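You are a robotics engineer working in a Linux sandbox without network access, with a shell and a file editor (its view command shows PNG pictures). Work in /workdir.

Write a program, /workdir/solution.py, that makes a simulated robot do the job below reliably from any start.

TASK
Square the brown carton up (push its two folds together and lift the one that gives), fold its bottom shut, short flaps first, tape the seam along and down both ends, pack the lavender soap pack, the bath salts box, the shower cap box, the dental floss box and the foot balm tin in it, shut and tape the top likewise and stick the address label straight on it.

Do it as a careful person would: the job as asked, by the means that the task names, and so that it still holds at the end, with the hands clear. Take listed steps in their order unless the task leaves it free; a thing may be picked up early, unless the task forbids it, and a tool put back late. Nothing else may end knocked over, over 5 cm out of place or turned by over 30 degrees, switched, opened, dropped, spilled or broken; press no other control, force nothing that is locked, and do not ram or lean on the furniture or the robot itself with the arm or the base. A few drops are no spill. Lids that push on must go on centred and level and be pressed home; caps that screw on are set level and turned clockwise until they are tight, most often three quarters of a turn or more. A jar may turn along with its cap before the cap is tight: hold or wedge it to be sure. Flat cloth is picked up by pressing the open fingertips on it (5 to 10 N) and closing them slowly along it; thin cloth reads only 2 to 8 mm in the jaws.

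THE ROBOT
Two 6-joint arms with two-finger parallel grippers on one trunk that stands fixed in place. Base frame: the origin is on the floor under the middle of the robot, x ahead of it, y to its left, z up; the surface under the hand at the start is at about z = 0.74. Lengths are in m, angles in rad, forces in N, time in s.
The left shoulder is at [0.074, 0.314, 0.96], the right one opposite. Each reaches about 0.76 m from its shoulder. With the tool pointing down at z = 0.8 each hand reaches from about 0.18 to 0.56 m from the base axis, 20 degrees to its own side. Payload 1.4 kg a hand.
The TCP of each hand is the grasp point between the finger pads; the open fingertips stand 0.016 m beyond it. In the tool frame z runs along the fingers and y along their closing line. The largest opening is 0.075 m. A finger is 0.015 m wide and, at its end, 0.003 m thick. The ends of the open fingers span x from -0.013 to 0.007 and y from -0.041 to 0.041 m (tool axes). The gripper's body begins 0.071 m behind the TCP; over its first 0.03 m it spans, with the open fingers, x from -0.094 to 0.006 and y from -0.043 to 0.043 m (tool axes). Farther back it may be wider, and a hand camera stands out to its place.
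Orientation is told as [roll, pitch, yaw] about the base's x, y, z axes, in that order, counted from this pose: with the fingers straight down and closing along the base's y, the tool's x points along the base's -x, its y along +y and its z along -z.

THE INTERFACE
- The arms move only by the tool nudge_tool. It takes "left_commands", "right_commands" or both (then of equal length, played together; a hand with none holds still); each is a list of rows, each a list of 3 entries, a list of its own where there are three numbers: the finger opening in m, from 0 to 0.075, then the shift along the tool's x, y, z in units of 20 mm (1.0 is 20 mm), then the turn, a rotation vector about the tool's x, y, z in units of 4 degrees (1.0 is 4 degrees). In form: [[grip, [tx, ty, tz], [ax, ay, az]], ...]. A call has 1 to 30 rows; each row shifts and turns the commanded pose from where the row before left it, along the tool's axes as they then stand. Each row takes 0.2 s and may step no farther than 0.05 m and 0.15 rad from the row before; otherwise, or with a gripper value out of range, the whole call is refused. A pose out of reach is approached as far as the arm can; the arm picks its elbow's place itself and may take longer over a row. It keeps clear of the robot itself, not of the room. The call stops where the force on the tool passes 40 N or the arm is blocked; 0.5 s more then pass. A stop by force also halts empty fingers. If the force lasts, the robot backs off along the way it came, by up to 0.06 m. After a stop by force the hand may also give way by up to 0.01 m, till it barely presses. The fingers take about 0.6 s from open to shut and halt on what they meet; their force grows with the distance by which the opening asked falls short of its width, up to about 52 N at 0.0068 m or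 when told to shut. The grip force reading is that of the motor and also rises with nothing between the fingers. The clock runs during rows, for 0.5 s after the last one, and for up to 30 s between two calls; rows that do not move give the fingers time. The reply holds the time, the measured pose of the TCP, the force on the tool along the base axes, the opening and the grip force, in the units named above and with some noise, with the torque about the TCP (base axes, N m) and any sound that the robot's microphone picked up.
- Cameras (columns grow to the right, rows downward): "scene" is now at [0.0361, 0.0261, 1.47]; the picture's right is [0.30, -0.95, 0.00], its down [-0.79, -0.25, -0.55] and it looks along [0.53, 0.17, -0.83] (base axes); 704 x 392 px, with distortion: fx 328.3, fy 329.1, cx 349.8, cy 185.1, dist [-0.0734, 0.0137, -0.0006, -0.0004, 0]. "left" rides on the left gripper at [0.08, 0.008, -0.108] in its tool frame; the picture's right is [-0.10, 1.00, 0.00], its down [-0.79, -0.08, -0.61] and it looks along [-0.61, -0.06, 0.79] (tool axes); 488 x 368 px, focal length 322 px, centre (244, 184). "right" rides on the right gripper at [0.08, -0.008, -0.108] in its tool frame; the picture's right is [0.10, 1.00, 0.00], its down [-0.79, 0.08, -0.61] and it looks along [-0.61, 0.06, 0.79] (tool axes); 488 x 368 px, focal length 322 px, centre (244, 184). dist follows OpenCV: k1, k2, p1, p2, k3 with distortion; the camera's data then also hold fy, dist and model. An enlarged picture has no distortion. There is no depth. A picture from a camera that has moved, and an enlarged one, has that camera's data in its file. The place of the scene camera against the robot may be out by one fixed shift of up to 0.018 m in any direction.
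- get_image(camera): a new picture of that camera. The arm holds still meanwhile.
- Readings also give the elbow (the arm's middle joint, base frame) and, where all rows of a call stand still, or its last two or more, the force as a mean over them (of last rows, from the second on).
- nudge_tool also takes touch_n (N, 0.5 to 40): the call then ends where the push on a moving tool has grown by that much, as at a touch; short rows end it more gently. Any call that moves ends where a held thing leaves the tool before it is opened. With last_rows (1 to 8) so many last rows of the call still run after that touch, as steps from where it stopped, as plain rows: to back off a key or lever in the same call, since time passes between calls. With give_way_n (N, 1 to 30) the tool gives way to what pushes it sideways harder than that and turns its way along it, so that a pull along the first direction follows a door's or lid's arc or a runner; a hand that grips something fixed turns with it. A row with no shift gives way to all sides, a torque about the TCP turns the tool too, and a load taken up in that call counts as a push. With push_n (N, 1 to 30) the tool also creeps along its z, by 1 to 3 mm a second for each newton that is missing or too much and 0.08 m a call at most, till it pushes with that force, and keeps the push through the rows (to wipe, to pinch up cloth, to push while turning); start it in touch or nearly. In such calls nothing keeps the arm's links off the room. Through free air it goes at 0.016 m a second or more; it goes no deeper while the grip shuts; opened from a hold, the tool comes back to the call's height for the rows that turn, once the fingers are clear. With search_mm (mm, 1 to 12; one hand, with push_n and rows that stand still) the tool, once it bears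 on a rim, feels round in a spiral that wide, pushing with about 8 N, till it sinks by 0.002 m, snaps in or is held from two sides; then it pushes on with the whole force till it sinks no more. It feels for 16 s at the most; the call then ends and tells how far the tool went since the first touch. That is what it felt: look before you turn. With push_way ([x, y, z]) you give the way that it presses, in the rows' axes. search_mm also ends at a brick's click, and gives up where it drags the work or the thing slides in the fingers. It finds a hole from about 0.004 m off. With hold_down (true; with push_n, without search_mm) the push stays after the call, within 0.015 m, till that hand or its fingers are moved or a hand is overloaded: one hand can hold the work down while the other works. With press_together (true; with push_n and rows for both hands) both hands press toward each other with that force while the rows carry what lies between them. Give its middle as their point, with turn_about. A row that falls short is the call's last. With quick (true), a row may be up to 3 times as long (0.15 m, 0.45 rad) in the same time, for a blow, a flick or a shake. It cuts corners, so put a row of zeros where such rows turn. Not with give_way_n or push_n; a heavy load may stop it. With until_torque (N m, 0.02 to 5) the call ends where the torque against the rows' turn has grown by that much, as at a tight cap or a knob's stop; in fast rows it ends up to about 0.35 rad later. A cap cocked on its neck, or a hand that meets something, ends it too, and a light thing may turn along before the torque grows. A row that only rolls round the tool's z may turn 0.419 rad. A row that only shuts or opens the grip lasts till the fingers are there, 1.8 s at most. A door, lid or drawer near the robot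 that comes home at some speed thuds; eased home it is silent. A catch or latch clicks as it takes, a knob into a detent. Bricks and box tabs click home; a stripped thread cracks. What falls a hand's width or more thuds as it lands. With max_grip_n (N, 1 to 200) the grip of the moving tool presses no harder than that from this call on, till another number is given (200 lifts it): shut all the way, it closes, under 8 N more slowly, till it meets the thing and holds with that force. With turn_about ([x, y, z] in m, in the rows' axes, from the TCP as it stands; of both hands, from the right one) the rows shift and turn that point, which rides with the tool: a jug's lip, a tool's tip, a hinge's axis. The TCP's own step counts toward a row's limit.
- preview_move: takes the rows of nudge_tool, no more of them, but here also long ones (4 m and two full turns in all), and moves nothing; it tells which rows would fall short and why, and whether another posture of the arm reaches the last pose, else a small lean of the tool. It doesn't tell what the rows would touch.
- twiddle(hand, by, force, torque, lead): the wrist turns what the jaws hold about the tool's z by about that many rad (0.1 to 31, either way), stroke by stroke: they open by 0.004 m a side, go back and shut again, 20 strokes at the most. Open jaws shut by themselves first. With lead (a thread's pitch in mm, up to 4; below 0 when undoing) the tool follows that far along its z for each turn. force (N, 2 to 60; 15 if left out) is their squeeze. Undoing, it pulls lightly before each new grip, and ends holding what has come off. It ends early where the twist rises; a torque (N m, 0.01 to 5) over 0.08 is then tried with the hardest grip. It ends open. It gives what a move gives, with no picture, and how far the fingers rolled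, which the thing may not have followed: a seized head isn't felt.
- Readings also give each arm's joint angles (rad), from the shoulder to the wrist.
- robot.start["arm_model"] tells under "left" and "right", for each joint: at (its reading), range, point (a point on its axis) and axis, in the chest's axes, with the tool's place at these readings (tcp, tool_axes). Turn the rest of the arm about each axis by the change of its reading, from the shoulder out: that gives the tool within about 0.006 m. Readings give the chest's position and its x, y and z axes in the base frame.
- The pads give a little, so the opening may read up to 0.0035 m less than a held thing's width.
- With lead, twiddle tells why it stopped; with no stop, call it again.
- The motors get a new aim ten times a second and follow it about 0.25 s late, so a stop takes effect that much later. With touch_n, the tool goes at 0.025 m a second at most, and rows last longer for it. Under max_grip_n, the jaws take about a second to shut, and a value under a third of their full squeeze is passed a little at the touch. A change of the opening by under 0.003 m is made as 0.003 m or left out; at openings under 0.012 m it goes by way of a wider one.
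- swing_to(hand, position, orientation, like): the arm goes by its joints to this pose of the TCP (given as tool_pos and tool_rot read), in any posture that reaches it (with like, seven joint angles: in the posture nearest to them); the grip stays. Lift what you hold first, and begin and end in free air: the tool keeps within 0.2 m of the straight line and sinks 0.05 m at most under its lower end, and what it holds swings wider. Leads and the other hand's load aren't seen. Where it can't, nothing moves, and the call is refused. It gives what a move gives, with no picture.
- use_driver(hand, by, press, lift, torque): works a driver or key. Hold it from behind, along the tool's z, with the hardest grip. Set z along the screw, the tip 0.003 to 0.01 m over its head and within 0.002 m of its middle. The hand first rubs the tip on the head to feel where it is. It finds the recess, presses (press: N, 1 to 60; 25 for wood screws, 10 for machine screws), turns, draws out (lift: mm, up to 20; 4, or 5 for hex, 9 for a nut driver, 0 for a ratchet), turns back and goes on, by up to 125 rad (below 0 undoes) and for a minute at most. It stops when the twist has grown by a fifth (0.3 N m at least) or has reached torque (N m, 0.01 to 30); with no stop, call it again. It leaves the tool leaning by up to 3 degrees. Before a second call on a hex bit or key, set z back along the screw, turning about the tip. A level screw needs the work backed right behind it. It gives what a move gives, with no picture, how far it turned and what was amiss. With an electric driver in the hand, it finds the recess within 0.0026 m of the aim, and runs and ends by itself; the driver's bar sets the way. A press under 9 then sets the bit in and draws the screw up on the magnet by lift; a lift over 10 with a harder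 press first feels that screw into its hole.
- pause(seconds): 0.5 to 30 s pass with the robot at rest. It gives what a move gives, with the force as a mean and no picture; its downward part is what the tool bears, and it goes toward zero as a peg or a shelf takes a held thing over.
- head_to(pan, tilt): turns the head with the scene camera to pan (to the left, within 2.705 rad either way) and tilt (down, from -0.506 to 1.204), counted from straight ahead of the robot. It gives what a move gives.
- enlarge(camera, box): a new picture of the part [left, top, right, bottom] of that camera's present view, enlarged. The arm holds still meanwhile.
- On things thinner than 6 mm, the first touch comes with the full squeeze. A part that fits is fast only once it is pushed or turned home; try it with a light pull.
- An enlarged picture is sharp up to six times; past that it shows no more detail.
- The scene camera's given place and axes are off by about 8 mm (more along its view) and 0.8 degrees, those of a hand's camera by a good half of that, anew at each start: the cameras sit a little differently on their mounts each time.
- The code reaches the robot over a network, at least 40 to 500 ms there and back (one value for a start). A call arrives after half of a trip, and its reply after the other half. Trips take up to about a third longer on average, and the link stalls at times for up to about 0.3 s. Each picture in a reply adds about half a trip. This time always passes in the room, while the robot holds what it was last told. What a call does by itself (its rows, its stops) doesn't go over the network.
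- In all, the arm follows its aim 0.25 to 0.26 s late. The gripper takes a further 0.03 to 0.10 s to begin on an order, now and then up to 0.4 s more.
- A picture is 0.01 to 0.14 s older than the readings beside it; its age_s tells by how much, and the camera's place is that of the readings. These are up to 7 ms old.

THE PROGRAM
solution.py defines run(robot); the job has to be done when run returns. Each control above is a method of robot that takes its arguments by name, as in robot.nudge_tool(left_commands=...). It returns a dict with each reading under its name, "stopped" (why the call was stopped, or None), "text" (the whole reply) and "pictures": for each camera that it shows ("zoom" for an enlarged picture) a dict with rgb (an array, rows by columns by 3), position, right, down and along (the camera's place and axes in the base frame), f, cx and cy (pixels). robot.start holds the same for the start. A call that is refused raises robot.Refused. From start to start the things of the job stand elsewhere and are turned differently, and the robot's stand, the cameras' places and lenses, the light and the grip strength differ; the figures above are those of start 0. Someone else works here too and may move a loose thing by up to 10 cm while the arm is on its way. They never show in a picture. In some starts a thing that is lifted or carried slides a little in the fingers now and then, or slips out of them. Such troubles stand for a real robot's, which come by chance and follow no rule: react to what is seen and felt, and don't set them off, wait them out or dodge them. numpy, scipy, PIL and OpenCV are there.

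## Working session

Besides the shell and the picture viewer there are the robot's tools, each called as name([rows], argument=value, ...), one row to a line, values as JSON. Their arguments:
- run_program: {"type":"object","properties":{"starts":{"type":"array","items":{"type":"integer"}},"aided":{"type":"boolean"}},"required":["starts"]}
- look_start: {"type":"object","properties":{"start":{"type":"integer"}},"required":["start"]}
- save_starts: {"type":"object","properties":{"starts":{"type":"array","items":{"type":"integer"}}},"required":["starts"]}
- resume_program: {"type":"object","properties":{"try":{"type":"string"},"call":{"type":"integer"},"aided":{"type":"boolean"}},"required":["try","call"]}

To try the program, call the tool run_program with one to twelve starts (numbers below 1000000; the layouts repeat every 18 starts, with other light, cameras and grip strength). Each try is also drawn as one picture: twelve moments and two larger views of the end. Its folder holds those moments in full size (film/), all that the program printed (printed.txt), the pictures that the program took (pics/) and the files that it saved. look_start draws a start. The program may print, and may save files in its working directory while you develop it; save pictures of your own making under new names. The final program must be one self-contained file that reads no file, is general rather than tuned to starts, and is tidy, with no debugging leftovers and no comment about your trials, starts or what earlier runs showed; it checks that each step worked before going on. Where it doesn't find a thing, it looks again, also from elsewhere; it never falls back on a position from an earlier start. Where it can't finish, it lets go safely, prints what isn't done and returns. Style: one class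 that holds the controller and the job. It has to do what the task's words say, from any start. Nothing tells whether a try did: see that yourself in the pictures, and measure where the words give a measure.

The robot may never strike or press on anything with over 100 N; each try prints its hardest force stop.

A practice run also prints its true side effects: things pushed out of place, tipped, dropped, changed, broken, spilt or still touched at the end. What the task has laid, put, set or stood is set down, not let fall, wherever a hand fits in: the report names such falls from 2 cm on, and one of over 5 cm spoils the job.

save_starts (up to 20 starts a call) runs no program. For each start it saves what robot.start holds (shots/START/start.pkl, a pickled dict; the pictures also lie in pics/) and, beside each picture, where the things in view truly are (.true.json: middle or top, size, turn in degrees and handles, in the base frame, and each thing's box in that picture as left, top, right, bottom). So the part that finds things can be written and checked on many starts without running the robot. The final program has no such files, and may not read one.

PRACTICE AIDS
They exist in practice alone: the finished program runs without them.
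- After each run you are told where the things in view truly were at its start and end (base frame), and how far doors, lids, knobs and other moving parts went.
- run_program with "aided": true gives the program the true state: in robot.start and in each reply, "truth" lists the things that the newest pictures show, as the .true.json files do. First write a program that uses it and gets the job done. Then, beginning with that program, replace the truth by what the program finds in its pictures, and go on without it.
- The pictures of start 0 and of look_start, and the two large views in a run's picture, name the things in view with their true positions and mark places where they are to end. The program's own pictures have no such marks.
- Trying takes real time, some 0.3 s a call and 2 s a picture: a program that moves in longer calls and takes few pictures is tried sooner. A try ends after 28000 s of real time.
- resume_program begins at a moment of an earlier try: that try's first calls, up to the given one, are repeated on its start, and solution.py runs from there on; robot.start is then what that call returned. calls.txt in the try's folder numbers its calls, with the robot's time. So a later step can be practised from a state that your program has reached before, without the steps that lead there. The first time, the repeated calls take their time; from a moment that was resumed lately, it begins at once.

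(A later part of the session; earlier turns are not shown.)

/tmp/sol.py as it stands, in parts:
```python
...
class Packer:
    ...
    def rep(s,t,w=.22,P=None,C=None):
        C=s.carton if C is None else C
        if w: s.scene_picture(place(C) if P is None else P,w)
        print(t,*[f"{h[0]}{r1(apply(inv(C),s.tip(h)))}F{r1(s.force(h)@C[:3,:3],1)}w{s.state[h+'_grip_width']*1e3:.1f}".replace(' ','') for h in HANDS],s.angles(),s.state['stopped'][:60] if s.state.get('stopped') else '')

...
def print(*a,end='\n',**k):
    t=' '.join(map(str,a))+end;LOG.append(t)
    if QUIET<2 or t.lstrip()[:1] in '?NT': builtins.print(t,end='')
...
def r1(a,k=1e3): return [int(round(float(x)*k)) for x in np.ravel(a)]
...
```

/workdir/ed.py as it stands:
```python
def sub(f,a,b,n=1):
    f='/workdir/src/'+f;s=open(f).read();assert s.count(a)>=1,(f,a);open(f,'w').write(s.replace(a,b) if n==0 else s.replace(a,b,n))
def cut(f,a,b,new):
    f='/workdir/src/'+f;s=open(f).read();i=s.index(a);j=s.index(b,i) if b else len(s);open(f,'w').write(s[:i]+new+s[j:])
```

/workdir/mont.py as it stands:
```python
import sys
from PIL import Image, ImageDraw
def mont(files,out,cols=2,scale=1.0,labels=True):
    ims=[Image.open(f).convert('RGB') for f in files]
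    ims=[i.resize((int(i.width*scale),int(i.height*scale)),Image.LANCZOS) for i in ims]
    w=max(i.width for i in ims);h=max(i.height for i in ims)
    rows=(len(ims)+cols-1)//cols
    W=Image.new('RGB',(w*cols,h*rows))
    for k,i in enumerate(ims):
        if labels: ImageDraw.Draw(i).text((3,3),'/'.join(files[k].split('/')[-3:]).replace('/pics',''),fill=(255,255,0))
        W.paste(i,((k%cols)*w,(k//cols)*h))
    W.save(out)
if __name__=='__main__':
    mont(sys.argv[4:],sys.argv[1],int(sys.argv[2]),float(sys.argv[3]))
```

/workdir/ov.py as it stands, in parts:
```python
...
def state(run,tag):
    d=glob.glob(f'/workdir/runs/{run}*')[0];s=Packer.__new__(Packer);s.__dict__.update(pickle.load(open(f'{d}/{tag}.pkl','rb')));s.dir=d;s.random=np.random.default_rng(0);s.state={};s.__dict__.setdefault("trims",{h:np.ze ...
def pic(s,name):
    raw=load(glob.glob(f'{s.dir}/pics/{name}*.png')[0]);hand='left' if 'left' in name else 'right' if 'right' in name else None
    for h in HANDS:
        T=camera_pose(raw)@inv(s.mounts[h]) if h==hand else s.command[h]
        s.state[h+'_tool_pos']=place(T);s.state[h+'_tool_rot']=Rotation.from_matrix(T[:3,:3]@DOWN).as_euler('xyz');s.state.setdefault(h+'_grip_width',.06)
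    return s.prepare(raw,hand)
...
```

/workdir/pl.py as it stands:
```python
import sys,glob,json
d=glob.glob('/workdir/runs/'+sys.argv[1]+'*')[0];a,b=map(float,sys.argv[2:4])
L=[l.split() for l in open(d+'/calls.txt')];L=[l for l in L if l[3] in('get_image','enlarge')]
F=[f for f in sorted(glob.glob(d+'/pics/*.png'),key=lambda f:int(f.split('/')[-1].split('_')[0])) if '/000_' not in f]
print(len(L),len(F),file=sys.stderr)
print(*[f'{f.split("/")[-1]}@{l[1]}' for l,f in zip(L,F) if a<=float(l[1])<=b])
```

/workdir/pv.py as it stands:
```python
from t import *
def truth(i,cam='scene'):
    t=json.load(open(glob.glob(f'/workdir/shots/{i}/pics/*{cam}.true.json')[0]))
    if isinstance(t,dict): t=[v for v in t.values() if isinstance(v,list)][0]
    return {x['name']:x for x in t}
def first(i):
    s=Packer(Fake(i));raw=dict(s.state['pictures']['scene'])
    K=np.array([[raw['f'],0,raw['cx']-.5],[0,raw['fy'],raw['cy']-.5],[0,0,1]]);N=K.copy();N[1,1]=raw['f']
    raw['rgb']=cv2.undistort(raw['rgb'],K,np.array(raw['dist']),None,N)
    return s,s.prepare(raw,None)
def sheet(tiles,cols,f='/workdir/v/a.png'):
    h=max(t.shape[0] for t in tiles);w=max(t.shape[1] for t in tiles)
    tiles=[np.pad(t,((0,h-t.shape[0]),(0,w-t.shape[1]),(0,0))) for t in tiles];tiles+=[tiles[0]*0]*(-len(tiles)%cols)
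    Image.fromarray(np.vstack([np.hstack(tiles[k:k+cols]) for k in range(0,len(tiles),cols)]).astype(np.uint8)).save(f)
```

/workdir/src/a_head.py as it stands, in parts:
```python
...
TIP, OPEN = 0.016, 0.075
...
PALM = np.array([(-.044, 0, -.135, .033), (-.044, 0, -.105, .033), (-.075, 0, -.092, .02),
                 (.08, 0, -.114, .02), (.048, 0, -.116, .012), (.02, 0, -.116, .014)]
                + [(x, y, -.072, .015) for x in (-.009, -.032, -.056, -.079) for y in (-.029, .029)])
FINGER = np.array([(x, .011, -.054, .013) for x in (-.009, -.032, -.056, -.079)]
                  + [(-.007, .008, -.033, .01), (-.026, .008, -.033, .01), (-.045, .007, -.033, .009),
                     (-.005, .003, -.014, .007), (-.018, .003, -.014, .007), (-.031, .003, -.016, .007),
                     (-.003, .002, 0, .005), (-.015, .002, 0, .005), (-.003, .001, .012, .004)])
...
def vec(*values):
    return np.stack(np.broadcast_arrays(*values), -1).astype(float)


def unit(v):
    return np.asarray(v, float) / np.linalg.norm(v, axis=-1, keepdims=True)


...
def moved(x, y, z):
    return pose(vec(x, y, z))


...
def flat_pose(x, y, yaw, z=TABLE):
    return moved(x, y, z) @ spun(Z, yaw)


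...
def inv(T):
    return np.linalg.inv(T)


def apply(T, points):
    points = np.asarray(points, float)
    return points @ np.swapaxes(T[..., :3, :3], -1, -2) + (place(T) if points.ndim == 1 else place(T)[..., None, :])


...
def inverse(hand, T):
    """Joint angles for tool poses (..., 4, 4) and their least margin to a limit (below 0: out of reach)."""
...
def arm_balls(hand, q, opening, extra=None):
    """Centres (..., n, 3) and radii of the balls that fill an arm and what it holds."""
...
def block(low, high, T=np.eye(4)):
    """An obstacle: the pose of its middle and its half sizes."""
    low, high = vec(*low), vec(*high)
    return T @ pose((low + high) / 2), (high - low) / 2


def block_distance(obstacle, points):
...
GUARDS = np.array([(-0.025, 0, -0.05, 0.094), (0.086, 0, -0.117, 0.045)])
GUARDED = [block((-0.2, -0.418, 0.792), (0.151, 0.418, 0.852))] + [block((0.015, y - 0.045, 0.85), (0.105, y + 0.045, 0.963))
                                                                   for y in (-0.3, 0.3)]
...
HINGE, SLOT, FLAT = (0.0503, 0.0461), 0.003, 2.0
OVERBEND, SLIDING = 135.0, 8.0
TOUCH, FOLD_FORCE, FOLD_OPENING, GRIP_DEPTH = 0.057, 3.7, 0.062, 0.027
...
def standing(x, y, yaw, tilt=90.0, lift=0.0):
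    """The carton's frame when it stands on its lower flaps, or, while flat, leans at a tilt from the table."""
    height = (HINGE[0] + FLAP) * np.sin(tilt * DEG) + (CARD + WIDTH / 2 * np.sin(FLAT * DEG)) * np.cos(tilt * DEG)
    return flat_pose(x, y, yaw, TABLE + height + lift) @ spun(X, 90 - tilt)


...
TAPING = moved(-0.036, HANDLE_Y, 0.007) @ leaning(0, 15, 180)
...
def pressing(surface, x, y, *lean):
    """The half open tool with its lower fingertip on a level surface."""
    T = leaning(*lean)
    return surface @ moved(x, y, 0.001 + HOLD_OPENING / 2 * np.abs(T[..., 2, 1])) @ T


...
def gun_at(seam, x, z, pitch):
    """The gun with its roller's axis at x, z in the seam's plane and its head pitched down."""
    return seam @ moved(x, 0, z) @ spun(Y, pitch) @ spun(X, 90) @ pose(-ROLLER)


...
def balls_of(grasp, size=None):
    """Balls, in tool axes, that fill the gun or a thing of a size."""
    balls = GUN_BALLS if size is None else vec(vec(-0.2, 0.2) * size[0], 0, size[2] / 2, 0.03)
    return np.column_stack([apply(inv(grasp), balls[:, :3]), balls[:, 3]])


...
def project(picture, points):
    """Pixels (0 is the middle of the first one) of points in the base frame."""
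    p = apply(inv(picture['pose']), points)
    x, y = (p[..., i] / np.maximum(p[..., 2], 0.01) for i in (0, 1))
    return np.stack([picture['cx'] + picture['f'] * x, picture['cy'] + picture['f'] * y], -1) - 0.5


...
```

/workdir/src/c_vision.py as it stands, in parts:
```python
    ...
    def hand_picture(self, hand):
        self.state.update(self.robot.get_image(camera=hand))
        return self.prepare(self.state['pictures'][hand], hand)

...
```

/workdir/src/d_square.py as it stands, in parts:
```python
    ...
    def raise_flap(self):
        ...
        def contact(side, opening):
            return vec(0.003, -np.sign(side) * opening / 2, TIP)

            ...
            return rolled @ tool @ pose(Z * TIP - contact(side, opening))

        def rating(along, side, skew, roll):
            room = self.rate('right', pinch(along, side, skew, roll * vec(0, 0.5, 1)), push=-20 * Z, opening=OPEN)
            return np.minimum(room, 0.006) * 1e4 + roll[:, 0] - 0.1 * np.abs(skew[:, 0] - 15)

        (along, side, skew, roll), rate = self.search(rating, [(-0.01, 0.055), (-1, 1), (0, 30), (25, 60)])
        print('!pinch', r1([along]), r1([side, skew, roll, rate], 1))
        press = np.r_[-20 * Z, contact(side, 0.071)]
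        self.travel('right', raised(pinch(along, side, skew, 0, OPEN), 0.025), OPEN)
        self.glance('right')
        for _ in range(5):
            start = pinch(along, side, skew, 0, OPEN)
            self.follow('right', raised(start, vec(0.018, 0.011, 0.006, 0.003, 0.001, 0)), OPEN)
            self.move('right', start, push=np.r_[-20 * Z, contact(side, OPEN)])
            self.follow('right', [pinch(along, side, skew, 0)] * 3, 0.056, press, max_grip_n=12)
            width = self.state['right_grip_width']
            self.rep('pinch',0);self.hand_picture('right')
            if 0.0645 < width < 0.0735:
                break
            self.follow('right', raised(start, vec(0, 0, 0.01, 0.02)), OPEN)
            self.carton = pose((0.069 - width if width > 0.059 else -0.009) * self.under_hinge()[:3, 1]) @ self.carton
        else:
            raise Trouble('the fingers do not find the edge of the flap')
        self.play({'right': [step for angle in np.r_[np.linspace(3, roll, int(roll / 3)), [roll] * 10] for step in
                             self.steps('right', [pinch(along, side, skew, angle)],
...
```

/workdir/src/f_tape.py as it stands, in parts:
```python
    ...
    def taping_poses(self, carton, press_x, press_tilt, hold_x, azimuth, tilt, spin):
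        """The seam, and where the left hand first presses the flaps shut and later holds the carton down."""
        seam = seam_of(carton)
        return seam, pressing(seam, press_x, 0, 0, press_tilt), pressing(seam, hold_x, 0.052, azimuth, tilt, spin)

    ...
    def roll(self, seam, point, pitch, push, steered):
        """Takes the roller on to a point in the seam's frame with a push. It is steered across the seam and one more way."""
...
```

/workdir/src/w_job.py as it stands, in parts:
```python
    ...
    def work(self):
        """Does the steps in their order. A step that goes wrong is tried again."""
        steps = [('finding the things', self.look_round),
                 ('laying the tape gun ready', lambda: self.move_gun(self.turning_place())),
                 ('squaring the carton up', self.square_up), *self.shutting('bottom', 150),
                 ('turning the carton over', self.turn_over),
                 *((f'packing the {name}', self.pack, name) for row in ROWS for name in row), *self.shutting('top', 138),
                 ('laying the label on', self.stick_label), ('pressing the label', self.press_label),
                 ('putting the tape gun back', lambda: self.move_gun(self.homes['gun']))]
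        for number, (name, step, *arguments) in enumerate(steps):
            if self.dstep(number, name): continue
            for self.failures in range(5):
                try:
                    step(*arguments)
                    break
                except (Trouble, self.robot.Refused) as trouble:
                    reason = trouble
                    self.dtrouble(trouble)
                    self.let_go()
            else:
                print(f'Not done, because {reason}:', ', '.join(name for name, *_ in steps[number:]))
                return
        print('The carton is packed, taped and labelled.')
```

```bash
cd /workdir && python3 - <<'E'
from ed import *
sub('d_square.py','''            return np.minimum(room, 0.006) * 1e4 + roll[:, 0] - 0.1 * np.abs(skew[:, 0] - 15)

''','''            return np.minimum(room, 0.006) * 1e4 + (roll + 8 * np.sign(side) - 0.3 * np.abs(skew - wish))[:, 0]

        wish = self.random.uniform(10, 30) if self.failures else 25
''')
sub('d_square.py','push=-20 * Z, opening=OPEN)','push=-PINCH_PRESS * Z, opening=OPEN)')
sub('d_square.py','press = np.r_[-20 * Z, contact(side, 0.071)]','press = np.r_[-PINCH_PRESS * Z, contact(side, 0.071)]')
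sub('d_square.py','push=np.r_[-20 * Z, contact(side, OPEN)])','push=np.r_[-PINCH_PRESS * Z, contact(side, OPEN)])')
sub('d_square.py','0.056, press, max_grip_n=12)','0.056, press, max_grip_n=PINCH_GRIP)')
sub('d_square.py',"self.rep('pinch',0);self.hand_picture('right')","self.rep('pinch',0)")
sub('a_head.py','OVERBEND, SLIDING = 135.0, 8.0','OVERBEND, SLIDING, PINCH_PRESS, PINCH_GRIP = 135.0, 8.0, 23.0, 15')
sub('w_job.py','for self.failures in range(5):','for self.failures in range(7):')
E
sed -n 60,230p src/f_tape.py
```

```text
        if np.linalg.norm(place(change)) > 0.025 or abs(yaw_of(change)) > 12:
            raise Trouble('the tape gun does not lie where it should')

    def turning_place(self):
        """A free place where the gun can be laid down with the one grasp and taken with the other."""
        carton, = placed(self.carton, [self.hull()])

        def rating(x, y, yaw, *choice):
            spot = flat_pose(x, y, yaw)
            points = apply(spot, GUN_BALLS[:, :3])
            room = np.min([self.rate('right', raised(spot @ TAPING, vec(0, 0.08)), ('tips', 'gun'), opening=0.06, other=False),
                           self.free_space(points, ('gun',)) - 0.02, self.on_table(points).min((-1, -2)) - 0.02,
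                           block_distance(carton, points).min((-1, -2)) - 0.02], 0)
            return np.minimum(room, 0.018) + self.carrying_rate(spot, *choice) - 0.05 * points[..., 1].max((-1, -2))

        choice, rate = self.search(rating, [(0.25, 0.65), (-0.7, -0.25), (-130, 130)] + CARRYING_RANGES, 0.05)
        print('!park', np.round(choice, 3), r1([rate]))
        return flat_pose(*choice[:3])

    def taping_poses(self, carton, press_x, press_tilt, hold_x, azimuth, tilt, spin):
        """The seam, and where the left hand first presses the flaps shut and later holds the carton down."""
        seam = seam_of(carton)
        return seam, pressing(seam, press_x, 0, 0, press_tilt), pressing(seam, hold_x, 0.052, azimuth, tilt, spin)

    def taping_rate(self, carton, first, second, change_x, third, fourth, last, *left):
        seam, press, hold = self.taping_poses(carton, *left)
        box = [block((-0.1135, -0.0785, -0.2), (0.1135, 0.0785, 0), seam)]
        keys = [(0.15, -TAIL, first)] * 2 + [(ROLLED, 0.02, first), (0.105, 0.012, second), (change_x, 0.012, third),
                                             (-0.1135, 0.012, fourth), (-ROLLED, -LAST_TAIL, last),
                                             (-ROLLED - 0.015, -LAST_TAIL, CUTTING)]
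        gun = gun_at(seam, *glide(keys, (1, 1, 1, 2, 3, 1, 2))) @ TAPING
        presses, holds = raised(press, vec(0, 0.08)), joined(hold, lifted(hold))
        options = dict(ignore=('gun',), opening=HANDLE_WIDTH, held=balls_of(TAPING))
        holding = inverse('left', holds)[0]
        room = np.min([self.rate('left', joined(presses, holds), ('tips', 'gun'), -SHUTTING * Z, opening=0.05,
                                 other=False, more=box),
                       self.rate('right', gun[:, :5], other=inverse('left', press)[0], **options),
                       self.rate('right', gun[:, 4:5], other=holding[:, 1:], **options),
                       self.rate('right', gun[:, 4:], other=holding[:, :1], **options),
                       self.rate('right', gun[:, 7:9], push=roller_push(seam, vec(-2, 5), vec(-7, -2)), other=False,
                                 **options)], 0)
        pushes = roller_push(seam, vec(0, -6, -3, 0, 0, 0, 0, -2, 6, 6, 0), vec(0, 0, -6, -6, -6, -6, -6, -6, -2, 0, 0))
        room = np.min([room, commanded_gap(press, -SHUTTING * Z, gun[:, :5], pushes[..., :5, :]) - 0.018,
                       commanded_gap(hold, -HOLD_DOWN * Z, gun[:, 4:], pushes[..., 4:, :]) - 0.018], 0)
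        if not self.packed:
            corners = [self.corner_rate('right', carton @ spun(Y, 180), wall, end) for wall in (FRONT, BACK) for end in (-1, 1)]
            room = np.minimum(room, np.max(corners, 0) + 0.004)
        awkward = 0.2 * np.maximum(0.43 - carton[..., 0, 3], 0) + 5e-4 * np.maximum(np.abs(wrap(yaw_of(carton) + 47, 180)) - 18, 0)
        return np.minimum(room, 0.016) - (awkward + 3e-5 * (left[1] + left[4] + np.abs(first - 92))
                                          + 1e-5 * (np.abs(first - second) + np.abs(second - third)))[:, 0]

    def roller(self, seam):
        return apply(inv(seam) @ self.tool('right') @ inv(TAPING), ROLLER)

    def roll(self, seam, point, pitch, push, steered):
        """Takes the roller on to a point in the seam's frame with a push. It is steered across the seam and one more way."""
        start, goal = self.rolling[:7], np.r_[point, push, pitch]
        stages = int(np.ceil(max(*np.abs(goal - start) / np.r_[[0.012] * 3, [1.5] * 3, 7], 1)))
        steered = Y + np.abs(steered)
        for stage in range(1, stages + 1):
            miss = self.rolling[:3] - self.roller(seam)
            trim = self.rolling[7:] * np.where(steered + (np.abs(push) < 2), 1, 0.75) + 0.6 * steered * np.clip(miss, -0.012, 0.012)
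            aim = np.r_[start + (goal - start) * stage / stages, np.clip(trim, -0.04, 0.04)]
            values, self.rolling = np.linspace(self.rolling, aim, 4)[1:], aim
            poses = gun_at(seam @ pose(values[:, :3] + values[:, 7:]), 0, 0, values[:, 6]) @ TAPING
            self.follow('right', poses, 0, roller_push(seam, values[:, 3], values[:, 5]))
            self.rollrep(seam)

    def round_corner(self, seam, corner, way, inward):
        """Rolls gently along one face till the roller has gone round its end, and gives the roller's place then."""
        pitch, level = self.rolling[6], self.roller(seam) @ inward
        for _ in range(22):
            sunk = self.roller(seam) @ inward - level
            if sunk > 0.018:
                rest = corner + ROLLER_RADIUS * way + inward * ((self.roller(seam) - corner) @ inward)
                self.rolling[7:] += self.rolling[:3] - rest
                self.rolling[:3] = rest
                return rest
            step = 0.004 * way if sunk < 0.005 else 0.002 * way + 0.003 * inward
            self.roll(seam, self.rolling[:3] + step, pitch, 2.4 * inward - 1.2 * way * (sunk > 0.011), way * (sunk < 0.005))
        raise Trouble('the tape gun does not get round the corner')

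    def flap_left_open(self):
        """Tells whether the left hand's camera sees card where a long flap would be if it stood upright."""
        picture = self.hand_picture('left')
        beside = picture['clear'] * (cv2.dilate(silhouette(picture, self.panels()), np.ones((31, 31))) == 0)
        areas = [beside * (silhouette(picture, [flap]) > 0) for flap in placed(self.carton, carton_panels(90.0)[4:8:2])]
        print('!open', [(int(area.sum()), round(100 * (picture['card'] * area).sum() / (area.sum() + 500))) for area in areas])
        return any((picture['card'] * area).sum() > 0.27 * (area.sum() + 500) for area in areas)

    def press_shut(self, left):
        """Presses both long flaps down, each with one fingertip of the left hand, and keeps them so."""
        for _ in range(3):
            self.travel('left', raised(self.taping_poses(self.carton, *left)[1], 0.08), OPEN)
            self.glance('left')
            press, rest = self.taping_poses(self.carton, *left)[1], self.flaps[UPPER, ::2].copy()
            if rest.min() < LEAST_CREASE:
                break
            hover = pose(0.048 * Z - self.carton[:3, 1] * FLAP / 2 * np.diff(np.sin(rest * DEG))) @ press
            self.move('left', hover, 0.01)
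            self.play({'left': [self.steps('left', [between(hover, press, k)], OPEN - 0.041 * k,
                                           -Z * min(SHUTTING, 2 + 26 * k))[0] for k in np.linspace(0, 1, 14)]})
            self.flaps[UPPER, ::2] = 90
            share, = self.survey([self.scene_picture(place(self.carton), 0.22)], (0.008, 0.008, 0), (0, 0, 3))
            self.rep('shut',0)
            shut = share > 0.7 and self.state['left_grip_width'] < 0.0365 and (rest.min() > 48 or not self.flap_left_open())
            self.flaps[UPPER, ::2] = rest.clip(52)
            if shut:
                return
            print('?press', share)
            self.follow('left', raised(self.aimed('left'), np.linspace(0, 0.09, 12)))
            self.look_over(8)
        raise Trouble('the long flaps do not go down together')

    def tape(self):
        """Shuts the long flaps and runs one strip of tape up the one end, along the seam and down the other."""
        for wall in (FRONT, BACK):
            if self.flaps[UPPER, wall] < LEAST_CREASE + 2:
                self.crease(wall)
        first, second, change_x, third, fourth, last, *left = self.arrange(self.taping_rate, TAPING_RANGES, 0.005)
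        self.park('left')
        self.take('right', 'gun', TAPING, 0.06)
        self.press_shut(left)
        seam, _, hold = self.taping_poses(self.carton, *left)
        self.travel('right', gun_at(seam, 0.15, -TAIL, first) @ TAPING)
        self.run_tape(seam, hold, first, second, change_x, third, fourth, last)
        self.ease_off('left')
        self.park('left')
        self.lay('right', self.things['gun'])
        self.look_over()
        if not (self.is_shut() and self.taped()):
            raise Trouble('the tape does not cover the seam')

    def taped(self):
        """Tells whether the whole seam is more deeply coloured than the bare card beside it."""
        seam = seam_of(self.carton)
        picture = self.scene_picture(place(seam), 0.16)
        points = vec(np.linspace(-0.1, 0.1, 21)[:, None], vec(-0.01, 0.01, -0.05, 0.05), 0)
        saturation = sample(colours(picture['rgb'])[1], project(picture, apply(seam, points)))
        print('!taped', r1(saturation[:, :2].min(1) / np.median(saturation[:, 2:]), 10))
        return (saturation[:, :2] > 1.3 * np.median(saturation[:, 2:])).mean() > 0.9

    def run_tape(self, seam, hold, first, second, change_x, third, fourth, last):
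        corner, top = (ROLLED - ROLLER_RADIUS) * X, ROLLER_RADIUS * Z
        self.rolling = np.r_[0.15, 0, -TAIL, 0, 0, 0, first, 0, 0, 0]
        self.roll(seam, (ROLLED + 0.002, 0, -TAIL), first, 0 * X, X + Z)
        self.roll(seam, (ROLLED, 0, -TAIL), first, -5 * X, Z)
        self.roll(seam, (ROLLED, 0, -0.026), first, -5 * X, Z)
        self.roll(seam, (ROLLED, 0, -0.016), first, -2.4 * X, Z)
        point = self.round_corner(seam, corner, Z, -X)
        self.roll(seam, point - 0.016 * X, second, -6 * Z, X)
        self.roll(seam, top + change_x * X, third, -6 * Z, X)
        self.flaps[UPPER, ::2] = 90
        self.ease_off('left')
        self.travel('left', lifted(hold), HOLD_OPENING)
        self.press_on('left', hold)
        self.rep('hold',0)
        self.roll(seam, top - 0.08 * X, fourth, -6 * Z, X)
        self.roll(seam, top - 0.094 * X, fourth, -2.4 * Z, X)
        point = self.round_corner(seam, -corner, -X, -Z)
        self.roll(seam, point - 0.012 * Z, fourth, 5 * X, Z)
        end = vec(-ROLLED, 0, -LAST_TAIL)
        self.roll(seam, end, last, 5 * X, Z)
        for pitch in np.arange(last + 6, CUTTING, 5):
            self.roll(seam, end, pitch, 5 * X, Z)
            if 'snap' in self.state['text']:
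                break
        self.roll(seam, end, pitch, 0 * X, Z)
        self.roll(seam, end - 0.024 * X, pitch, 0 * X, Z)
        self.move('right', raised(self.aimed('right'), 0.1), 0.012)
        self.rep('cut',0)
```

```bash
cd /workdir && grep -n "^# " runs/102_start9/log.txt; sed -n '/^# 6/,$p' runs/102_start9/log.txt | grep -v "^seen\|^!ripple" | cut -c1-900 | head -70
```

```text
2:# 0 finding the things t=0 cpu=0
15:# 1 laying the tape gun ready t=79 cpu=5
22:# 2 squaring the carton up t=101 cpu=6
54:# 3 folding the short flaps of the bottom t=259 cpu=20
82:# 4 folding the front flap of the bottom t=337 cpu=28
95:# 5 folding the back flap of the bottom t=369 cpu=30
108:# 6 taping the bottom t=404 cpu=32
# 6 taping the bottom t=404 cpu=32
!here [ 94.898  81.604   0.016  88.083  37.136  38.     -0.06   15.638  -0.082  16.482  47.784 109.892] [-72]
!there [  0.413  -0.203 120.115  88.086  72.378   0.042  61.292  30.899  35.793  -0.067  47.707  -0.076 -50.572  51.715 170.311] [4]
!drag 1 [7] right 0 [ -0.08   1.   -26.  ] [413, -203, 120] [0]
!glance right [0, -1, 0] [0, 0, 0, 0] [4, 96]
MOVED brown carton [4, 3, 1, 3, 0] grip:768 take_flap:1787 drag:1853
flap l[461,40,135]F[0,0,1]w23.8 r[-83,-42,84]F[1,-1,-1]w2.5 BBF=45.2 C[443,-11,867]y100t90 FBF=44.5 RBF=94.1 
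!survey [418, -201, 866] [120, 87] [43, 93, 45, 92, 0, 0, 0, 0] [97] front [486, -166, 866]
!survey [418, -202, 866] [120, 88] [43, 93, 46, 92, 0, 0, 0, 0] [98] front [486, -166, 866]
!here [ 91.985  88.404   0.046  86.299  34.868  28.702  -0.07   36.568  -0.073 -51.915  46.004 173.907] [8]
found gun r [358, -449, 26] [-23, -9, -2] 21
MOVED blue tape gun [2, -4, -2, 1, -1] grip:768 take:2030 tape:2200
!glance left [0, -1, 0] [-3, 0, -2, 0] [18, 101]
!survey [418, -200, 866] [120, 88] [90, 93, 90, 93, 0, 0, 0, 0] [102] front [486, -165, 866]
shut l[84,3,46]F[2,0,18]w35.3 r[-199,212,-40]F[0,0,1]w22.0 C[498,-153,866]y121t90 RBF=94 
!open [(16874, 5), (1492, 0)]
[ 135 -1 -54 t 0 2 3 ][ 128 0 -51 t 2 3 5 ][ 127 0 -51 t 2 3 5 ][ 126 -1 -51 t 1 3 6 ][ 124 -2 -51 t 1 4 7  rip][ 123 -2 -51 t 1 5 8 ][ 123 -2 -45 t 1 6 8 ][ 123 -1 -36 t 0 7 10  rip][ 123 0 -27 t 0 8 11 ][ 125 1 -19 t 0 8 12  rip][ 124 1 -15 t 0 7 11 ][ 124 1 -13 t 0 7 10 ][ 124 1 -9 t 0 6 11 ][ 124 -1 -4 t 0 6 11 ][ 121 1 3 t 0 6 11 ][ 116 3 9 t 0 6 9 ][ 92 -3 10 t 0 4 9 ][ 89 -1 10 t 30 6 2  rip][ 89 -1 9 t 30 7 2 ][ 89 0 9 t 27 7 1 ][ 89 1 9 t 22 7 1 ][ 80 2 9 t 15 6 1 ][ 65 1 9 t 7 5 1  rip][ 51 0 9 t 2 5 0  rip]hold l[73,-51,51]F[0,0,12]w40.0 r[-72,-26,240]F[0,2,5]w22.0 C[498,-153,866]y121t90 RBF=94 
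[ 36 1 9 t -1 5 0  rip][ 24 0 10 t -1 4 0 ][ 12 -1 9 t -2 4 0  rip][ 0 -1 10 t -2 5 0  rip][ -11 0 9 t -2 5 0 ][ -20 -1 8 t -3 5 0  rip][ -32 0 8 t -4 6 0 ][ -45 0 8 t -5 6 0  rip][ -57 0 8 t -5 6 0  rip][ -69 0 9 t -6 6 0 ][ -77 -1 9 t -5 6 0  rip][ -79 -3 9 t -7 6 0 ][ -81 -5 10 t -11 8 0 ][ -83 -9 11 t -16 11 0 ][ -86 -11 10 t -22 17 0 ][ -86 -11 11 t -29 23 0 ][ -86 -11 11 t -36 30 0 ]!cmdgap [12, 304, 29] roll 2144
[ -86 -11 11 t -40 37 0 ]!cmdgap [8, 304, 28] roll 2144
[ -86 -11 11 t -40 40 0 ]!cmdgap [6, 304, 26] roll 2144
[ -86 -11 11 t -40 40 0 ]!cmdgap [5, 304, 25] roll 2144
[ -86 -11 11 t -40 40 0 ]!cmdgap [4, 304, 23] roll 2144
[ -86 -11 11 t -40 40 0 ]!cmdgap [4, 304, 22] roll 2144
[ -86 -11 11 t -40 40 0 ]!cmdgap [2, 304, 20] roll 2144
[ -86 -11 11 t -40 40 0 ]!cmdgap [-1, 304, 19] roll 2144
[ -86 -11 11 t -40 40 0 ]!cmdgap [-4, 304, 18] roll 2144
[ -86 -11 11 t -40 40 0 ]!cmdgap [-6, 304, 16] roll 2144
[ -86 -11 11 t -40 40 0 ]!cmdgap [-8, 304, 14] roll 2144
[ -87 -11 11 t -40 40 0 ]!cmdgap [-10, 304, 11] roll 2144
[ -87 -11 11 t -40 40 0 ]!cmdgap [-12, 304, 9] roll 2144
[ -87 -11 11 t -40 40 0 ]!cmdgap [-15, 304, 7] roll 2144
[ -87 -11 11 t -40 40 0 ]!cmdgap [-18, 304, 5] roll 2144
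[ -87 -11 11 t -40 40 0 ]!cmdgap [-21, 304, 3] roll 2144
[ -87 -11 11 t -40 40 0 ]!cmdgap [-23, 304, 1] roll 2144
[ -87 -11 11 t -40 40 0 ]!cmdgap [-26, 304, -1] roll 2144
[ -87 -11 11 t -40 40 0 ]!cmdgap [-27, 304, -3] roll 2144
[ -87 -11 11 t -40 40 0 ]? step 6 the tape gun does not get round the corner tape:2204 run_tape:2238 round_corner:2159
!cmdgap [-25, 300, -3] grip 768
!cmdgap [-6, 166, -3] let_go 2504
!cmdgap [83, 128, -3] travel 924
~ [3, 3, 3, -4, 0, 3]~~ [0, 1, 2, 0, 1, 2]!survey [418, -200, 866] [120, 88] [90, 93, 90, 93, 0, 0, 0, 0] [92] front [486, -165, 866]
!survey [418, -200, 866] [120, 88] [90, 93, 90, 93, 0, 0, 0, 0] [92] front [486, -165, 866]
found gun s [370, -458, 25] [-19, -10, -2] 6
!here [ 92.497  87.459  -0.002  89.312  35.312  25.471  -0.08   31.676  -0.082 -49.674  53.597 135.159] [5]
found gun r [366, -457, 25] [-23, -9, -2] 22
MOVED blue tape gun [3, -5, -3, 0, -2] grip:768 take:2030 tape:2200
!glance left [1, 0, 0] [0, 0, 0, 0] [2, 82]
!survey [418, -200, 866] [120, 88] [90, 93, 90, 93, 0, 0, 0, 0] [91] front [486, -165, 866]
shut l[109,14,46]F[3,1,20]w34.2 r[-209,210,-41]F[0,0,0]w22.0 C[499,-152,866]y121t90 RBF=94 
[ 138 -1 -53 t 3 2 2 ][ 128 -1 -51 t 3 3 4 ][ 127 0 -52 t 2 3 5 ][ 126 -1 -51 t 2 4 6 ][ 124 -1 -51 t 1 4 7  rip][ 123 -2 -51 t 1 5 7 ][ 123 -2 -45 t 1 6 8 ][ 123 -2 -35 t 1 7 9  rip][ 123 -1 -27 t 0 8 10 ][ 124 1 -22 t 0 8 10 ][ 125 2 -15 t 0 8 11 ][ 124 1 -11 t 0 7 10 ][ 124 0 -8 t 0 6 10 ][ 124 0 -4 t 0 6 10 ][ 122 0 1 t 0 6 10 ][ 118 0 7 t 0 6 9 ][ 93 -1 10 t 0 5 9 ][ 90 -1 10 t 29 6 2  rip][ 90 0 9 t 29 6 2 ][ 90 1 9 t 26 7 1 ][ 89 1 8 t 20 6 1 ][ 80 2 9 t 13 5 1 ][ 62 1 8 t 6 4 1  rip][ 47 1 9 t 1 3 0  rip][ 35 -1 8 t -1 3 0  rip][ 21 -1 9 t -3 4 0  rip][ 8 0 9 t -3 4 0 ][ -1 0 9 t -3 4 0  rip]hold l[83,-52,62]F[0,0,13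]w38.9 r[-28,-26,238]F[0,2,5]w22.0 C[498,-153,866]y121t90 RBF=94 
[ -14 -2 9 t -3 4 0  rip][ -21 -1 9 t -2 5 0 ][ -32 -1 9 t -2 6 0 ][ -39 -1 8 t -2 6 0  rip][ -49 0 8 t -4 7 0 ][ -61 0 8 t -5 6 0  rip][ -72 1 8 t -5 6 0  rip][ -80 1 8 t -4 6 0 ][ -84 0 9 t -4 5 0 ][ -87 -2 9 t -4 5 0 ][ -88 -5 9 t -6 7 0 ][ -89 -8 10 t -10 10 0 ]MOVED brown carton [6, 5, -2, -1, -1] roll:2144 round_corner:2158 run_tape:2238
[ -91 -9 11 t -15 15 0 ][ -91 -12 11 t -21 20 0 ]MOVED brown carton [4, 4, 1, 0, 0] roll:2144 round_corner:2158 run_tape:2238
[ -92 -12 12 t -28 28 0 ][ -92 -12 11 t -36 35 0 ][ -92 -12 11 t -40 40 0 ][ -93 -13 12 t -40 40 0 ]!cmdgap [12, 367, 23] roll 2144
[ -93 -12 12 t -40 40 0 ]!cmdgap [11, 367, 21] roll 2144
[ -93 -12 12 t -40 40 0 ]!cmdgap [10, 367, 20] roll 2144
[ -93 -12 12 t -40 40 0 ]!cmdgap [7, 367, 19] roll 2144
[ -93 -12 12 t -40 40 0 ]!cmdgap [5, 367, 17] roll 2144
[ -93 -12 12 t -40 40 0 ]!cmdgap [2, 367, 16] roll 2144
[ -93 -12 12 t -40 40 0 ]!cmdgap [0, 367, 15] roll 2144
[ -93 -12 12 t -40 40 0 ]!cmdgap [-2, 367, 12] roll 2144
[ -93 -12 12 t -40 40 0 ]!cmdgap [-5, 367, 10] roll 2144
[ -93 -12 12 t -40 40 0 ]!cmdgap [-8, 367, 8] roll 2144
[ -93 -12 12 t -40 40 0 ]!cmdgap [-10, 367, 5] roll 2144
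[ -93 -12 12 t -40 40 0 ]!cmdgap [-13, 367, 3] roll 2144
[ -93 -12 12 t -40 40 0 ]!cmdgap [-15, 367, 1] roll 2144
[ -93 -12 12 t -40 40 0 ]!cmdgap [-17, 367, -1] roll 2144
[ -93 -12 12 t -40 40 0 ]!cmdgap [-19, 367, -3] roll 2144
[ -93 -12 12 t -40 40 0 ]? step 6 the tape gun does not get round the corner tape:2204 run_tape:2238 round_corner:2159
!cmdgap [-19, 323, -3] grip 768
!cmdgap [3, 135, -3] let_go 2504
```

```bash
cd /workdir && python3 pl.py 102_start9 440 700; grep -n "" runs/102_start9/calls.txt | awk '$2>470 && $2<560' | grep -v nudge | head -20
```

```text
229_zoom.png@442.1 232_right.png@450.2 237_left.png@461.4 240_zoom.png@467.6 241_left.png@468.1 311_zoom.png@565.8 329_zoom.png@605.6 330_zoom.png@606.3 333_right.png@618.0 338_left.png@629.1 341_zoom.png@635.072 72
```

```bash
cd /workdir && ls runs/102_start9/pics | grep png | tail -22 | tr '\n' ' '; d=runs/102_start9/pics; python3 mont.py v/a.png 2 1 $d/311_zoom.png $d/240_zoom.png; ls runs/102_start9/film
```

```text
240_zoom.png 241_left.png 311_zoom.png 329_zoom.png 330_zoom.png 333_right.png 338_left.png 341_zoom.png 411_zoom.png 423_zoom.png 424_zoom.png 425_zoom.png 426_zoom.png 427_zoom.png 428_zoom.png 430_right.png 433_right.png 436_zoom.png 437_zoom.png 441_zoom.png 442_zoom.png 443_zoom.png 00_0s.png
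01_33s.png
02_59s.png
03_93s.png
04_137s.png
05_175s.png
06_272s.png
07_338s.png
08_475s.png
09_651s.png
10_724s.png
11_808s.png
```

View /workdir/v/a.png

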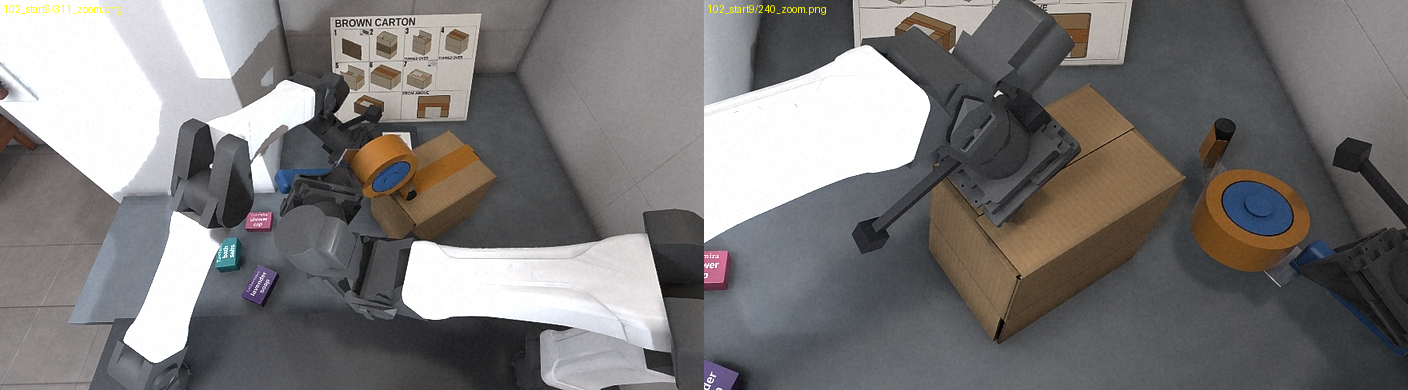

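```bash
cd /workdir && d=runs/102_start9/pics; python3 - <<'E'
import cv2,numpy as np
d='/workdir/runs/102_start9/pics/'
a=[cv2.resize(cv2.imread(d+n+'_zoom.png')[30:330,130:530],None,fx=2,fy=2,interpolation=cv2.INTER_CUBIC) for n in('311','411')]
cv2.imwrite('/workdir/v/a.png',np.hstack(a))
E
```

```text
(no output)
```

View /workdir/v/a.png

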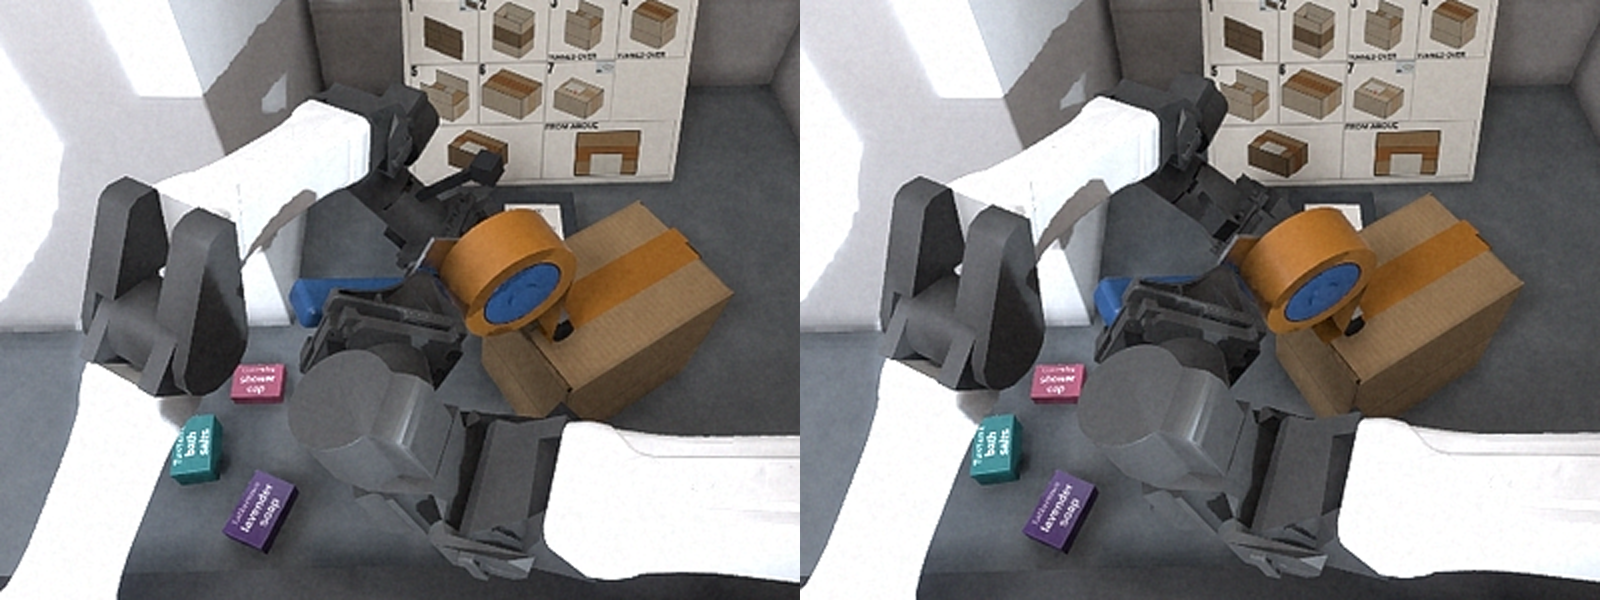

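```bash
cd /workdir && cat > t2.py <<'E'
from ov import *
s=state('102_start9','s6')
s.carton=standing(.418,-.2,120)
for ch,r,im in (([91.985,88.404,.046,86.299,34.868,28.702,-.07,36.568,-.073,-51.915,46.004,173.907],(-.086,-.011,.011),'311'),([92.497,87.459,-.002,89.312,35.312,25.471,-.08,31.676,-.082,-49.674,53.597,135.159],(-.093,-.012,.012),'411')):
    seam,press,hold=s.taping_poses(s.carton,*ch[6:])
    ql=inverse('left',hold)[0];G=gun_at(seam@moved(*r),0,0,ch[4])@TAPING;qr=inverse('right',G)[0]
    a,ra=arm_balls('left',ql,.04);b,rb=arm_balls('right',qr,.022,balls_of(TAPING))
    D=np.linalg.norm(a[:,None]-b,axis=-1)-ra[:,None]-rb
    print(ql,qr)
    for k in np.argsort(D.ravel())[:5]:
        i,j=np.unravel_index(k,D.shape);print(i,j,r1([D[i,j]]),r1(a[i]),r1(b[j]),r1(unit(b[j]-a[i])@seam[:3,:3],100))
    for n,bl in s.room.items():
        print(n,[(r1([(block_distance(o,b[4:])-rb[4:]).min()]),int((block_distance(o,b[4:])-rb[4:]).argmin()+4)) for o in bl][:2],end=' ')
    g=apply(G,GUARDS[:,:3]);print([r1(block_distance(o,g)-GUARDS[:,3]) for o in GUARDED])
    p=pic(s,im+'_zoom');I=cv2.resize(p['rgb'].clip(0,255).astype(np.uint8),None,fx=2,fy=2)
    for cs,rs,col in((a,ra,(255,0,0)),(b,rb,(0,255,0))):
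        for c,rr in zip(cs,rs):
            z=apply(inv(p['pose']),c)[2];cv2.circle(I,tuple(int(v) for v in (project(p,c)+.5)*2),int(2*rr*p['f']/z),col,1)
    cv2.imwrite(f'v/{im}.png',I[...,::-1])
E
python3 t2.py
```

```text
[0.5472 0.9902 0.8836 1.0996 0.7818 1.6993] [ 1.2737 -0.157   2.3455 -0.3602  2.5215 -0.7673]
40 78 [20] [410, -97, 920] [382, -122, 929] [19, -95, 25]
38 78 [26] [412, -89, 928] [382, -122, 929] [30, -95, 3]
17 62 [33] [433, -72, 1068] [370, -104, 1062] [-6, -99, -9]
38 81 [34] [412, -89, 928] [373, -106, 959] [-8, -81, 59]
39 78 [35] [416, -81, 920] [382, -122, 929] [32, -93, 18]
robot [([132], 17), ([44], 9)] table [([175], 78)] furniture [([259], 54), ([430], 54)] label [([185], 78), ([167], 78)] lavender soap pack [([310], 72)] bath salts box [([367], 25)] shower cap box [([329], 72)] dental floss box [([411], 72)] foot balm tin [([452], 31)] gun [([345], 80), ([246], 80)] [[158, 143], [218, 141], [232, 350]]
[0.5233 1.0308 0.82   1.0527 0.6569 1.0856] [ 1.2903 -0.1486  2.3251 -0.3397  2.5361 -0.7504]
17 68 [28] [393, -17, 1054] [333, -43, 1062] [-11, -99, 13]
17 70 [30] [393, -17, 1054] [330, -37, 1039] [-21, -95, -22]
40 78 [31] [414, -86, 919] [378, -116, 930] [15, -96, 22]
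17 66 [32] [393, -17, 1054] [343, -61, 1077] [18, -92, 34]
38 78 [37] [417, -76, 926] [378, -116, 930] [26, -96, 8]
robot [([132], 17), ([40], 9)] table [([176], 78)] furniture [([260], 55), ([428], 54)] label [([190], 78), ([171], 78)] lavender soap pack [([307], 72)] bath salts box [([364], 72)] shower cap box [([327], 72)] dental floss box [([410], 72)] foot balm tin [([451], 31)] gun [([350], 80), ([252], 80)] [[159, 143], [221, 143], [227, 344]]
```

View /workdir/v/311.png

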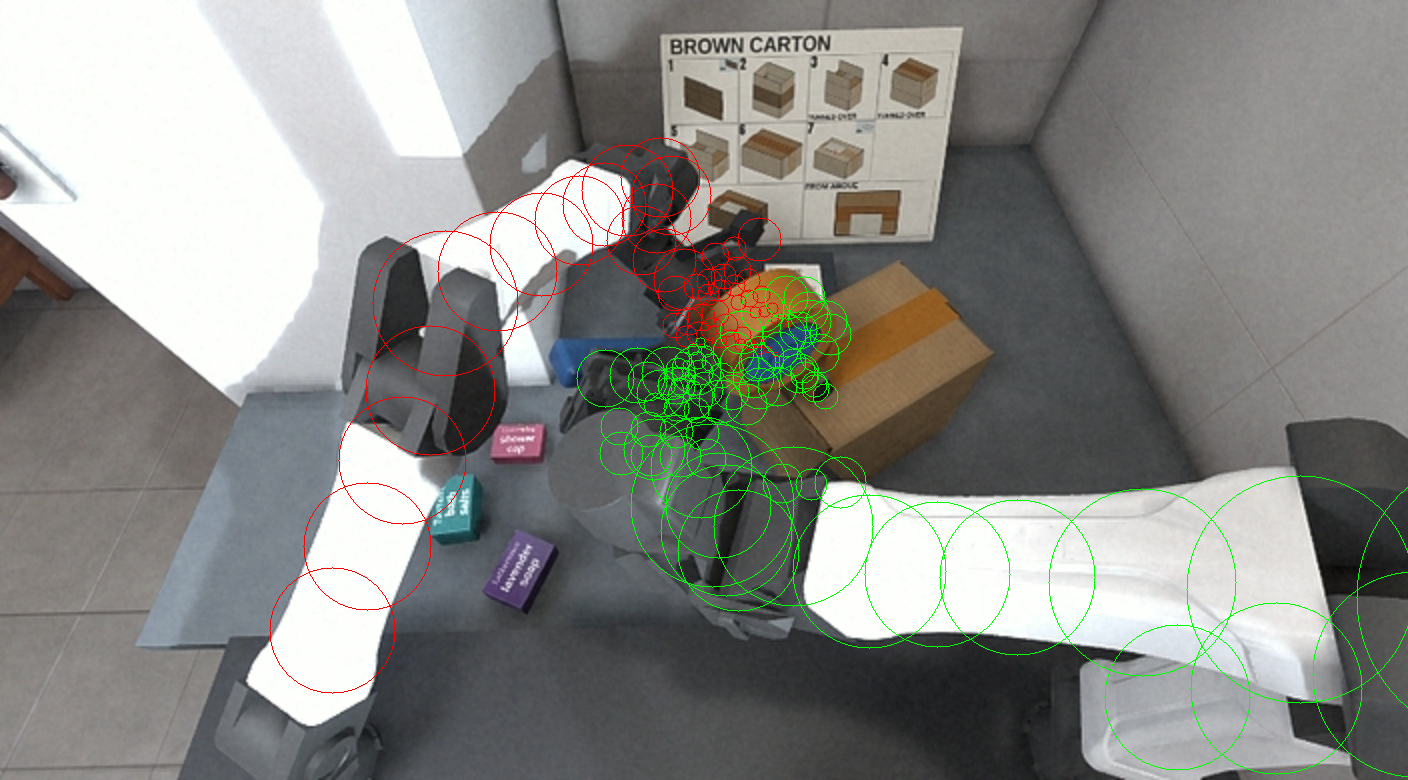

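```bash
cd /workdir && cat > t3.py <<'E'
from ov import *
import re
S=flat_pose(.44,-.1,-47,.92)
print(apply(inv(S)@gun_at(S,0,.012,35),[[.1415,-.0505,0],[.1415,-.0505,.058],[0.036,.062,0],[-.15,-.018,0]]))
for f in sorted(glob.glob('runs/102*/log.txt')+glob.glob('runs/099*/log.txt')):
    last=None;out=[]
    for l in open(f):
        if l.startswith('!here'):
            v=re.findall(r'-?\d+\.?\d*',l)
            if len(v)==13: last=list(map(float,v))
        if 'hold l[' in l and last:
            hx,az,tilt,spin=last[8:12];T=pressing(np.eye(4),hx,.052,az,tilt,spin)
            finger=FINGER+vec(0,.02,0,0);B=np.vstack([PALM,finger,finger*vec(1,-1,1,1)]);c=apply(T,B[:,:3])
            sweep=block((-.3,-.031,0),(.15,.031,.12));d=block_distance(sweep,c)-B[:,3]
            out.append([r1([hx])[0],round(az),round(tilt),round(spin),r1([d.min()])[0],int(d.argmin())])
        if 'round the corner' in l: out.append('STUCK')
    print(f[5:16],out)
E
python3 t3.py
```

```text
[[-0.      0.031   0.012 ]
 [-0.     -0.027   0.012 ]
 [-0.0219  0.031   0.1647]
 [-0.2201  0.031   0.2058]]
099_start10 []
099_start11 [[-39, -53, 50, 91, 11, 39]]
099_start12 [[-40, -57, 47, 103, 12, 39]]
099_start13 [[-39, -54, 52, 97, 13, 39], [-45, -50, 55, 93, 13, 39]]
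099_start14 [[-41, -56, 51, 104, 14, 39], [-36, -51, 54, 89, 12, 39], [-80, -51, 55, 127, 21, 26], [-37, -45, 55, 73, 8, 39]]
099_start15 []
099_start2/ [[34, -56, 36, 81, 4, 39], [-71, -42, 49, 176, 6, 26], 'STUCK', [-82, -45, 55, 145, 14, 26], 'STUCK', [-43, -36, 53, 62, 6, 39], 'STUCK']
099_start4/ [[-39, -59, 50, 109, 14, 39], [-82, -52, 55, 130, 21, 26]]
099_start5/ [[-42, -68, 42, 116, 12, 39], [-44, -51, 55, 93, 13, 39]]
099_start7/ [[-40, -60, 50, 107, 14, 39], [-70, -56, 42, 179, 9, 26]]
099_start8/ [[-59, -68, 48, 142, 20, 39], [-73, -61, 49, 132, 20, 39]]
099_start9/ []
102_start10 [[-37, -50, 53, 89, 11, 39], [-81, -51, 55, 137, 19, 26]]
102_start11 [[-36, -51, 45, 78, 7, 39], [-82, -44, 54, 83, 11, 39]]
102_start12 [[-40, -59, 48, 106, 13, 39], [-44, -55, 54, 99, 13, 39]]
102_start13 [[-40, -59, 49, 104, 13, 39], [-75, -58, 50, 125, 19, 39]]
102_start14 []
102_start15 [[-44, -55, 53, 101, 14, 39]]
102_start16 [[-37, -49, 53, 83, 10, 39], [-82, -54, 54, 136, 20, 26]]
102_start17 [[-45, -68, 25, 90, 2, 39], [-73, -46, 52, 169, 8, 26]]
102_start2/ [[-22, -80, 41, 169, 21, 26]]
102_start6/ []
102_start8/ [[-41, -54, 52, 98, 13, 39], [-44, -51, 55, 95, 13, 39]]
102_start9/ [[-73, -52, 46, 174, 9, 26], 'STUCK', [-82, -50, 54, 135, 19, 26], 'STUCK']
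```

```bash
cd /workdir && awk '$2>660 && $2<760' runs/102_start9/calls.txt | awk '{printf "%s:%s:%s ", $1,$2,substr($4,1,3)}'; python3 mont.py v/a.png 2 1 runs/102_start9/film/10_724s.png runs/102_start9/film/09_651s.png
```

```text
310:660.1:nud 311:661.5:nud 312:662.8:nud 313:664.1:nud 314:665.5:nud 315:666.9:nud 316:668.2:nud 317:669.5:nud 318:670.9:nud 319:672.2:nud 320:673.6:nud 321:674.9:nud 322:676.2:nud 323:677.6:nud 324:678.9:nud 325:680.3:nud 326:682.6:nud 327:686.9:nud 328:688.4:nud 329:689.8:nud 330:691.2:nud 331:692.5:nud 332:693.9:nud 333:695.2:nud 334:696.6:nud 335:697.9:nud 336:699.3:nud 337:700.7:nud 338:702.0:nud 339:703.3:nud 340:704.7:nud 341:706.1:nud 342:707.4:nud 343:708.8:nud 344:710.1:nud 345:711.0:nud 346:712.0:nud 347:713.3:nud 348:714.7:nud 349:716.0:nud 350:717.4:nud 351:718.7:nud 352:720.1:nud 353:721.6:nud 354:723.0:nud 355:724.3:nud 356:725.6:nud 357:727.0:nud 358:728.3:nud 359:729.7:nud 360:731.0:nud 361:732.3:nud 362:733.6:nud 363:733.9:enl 364:735.4:nud 365:737.2:nud 366:759.5:nud 
```

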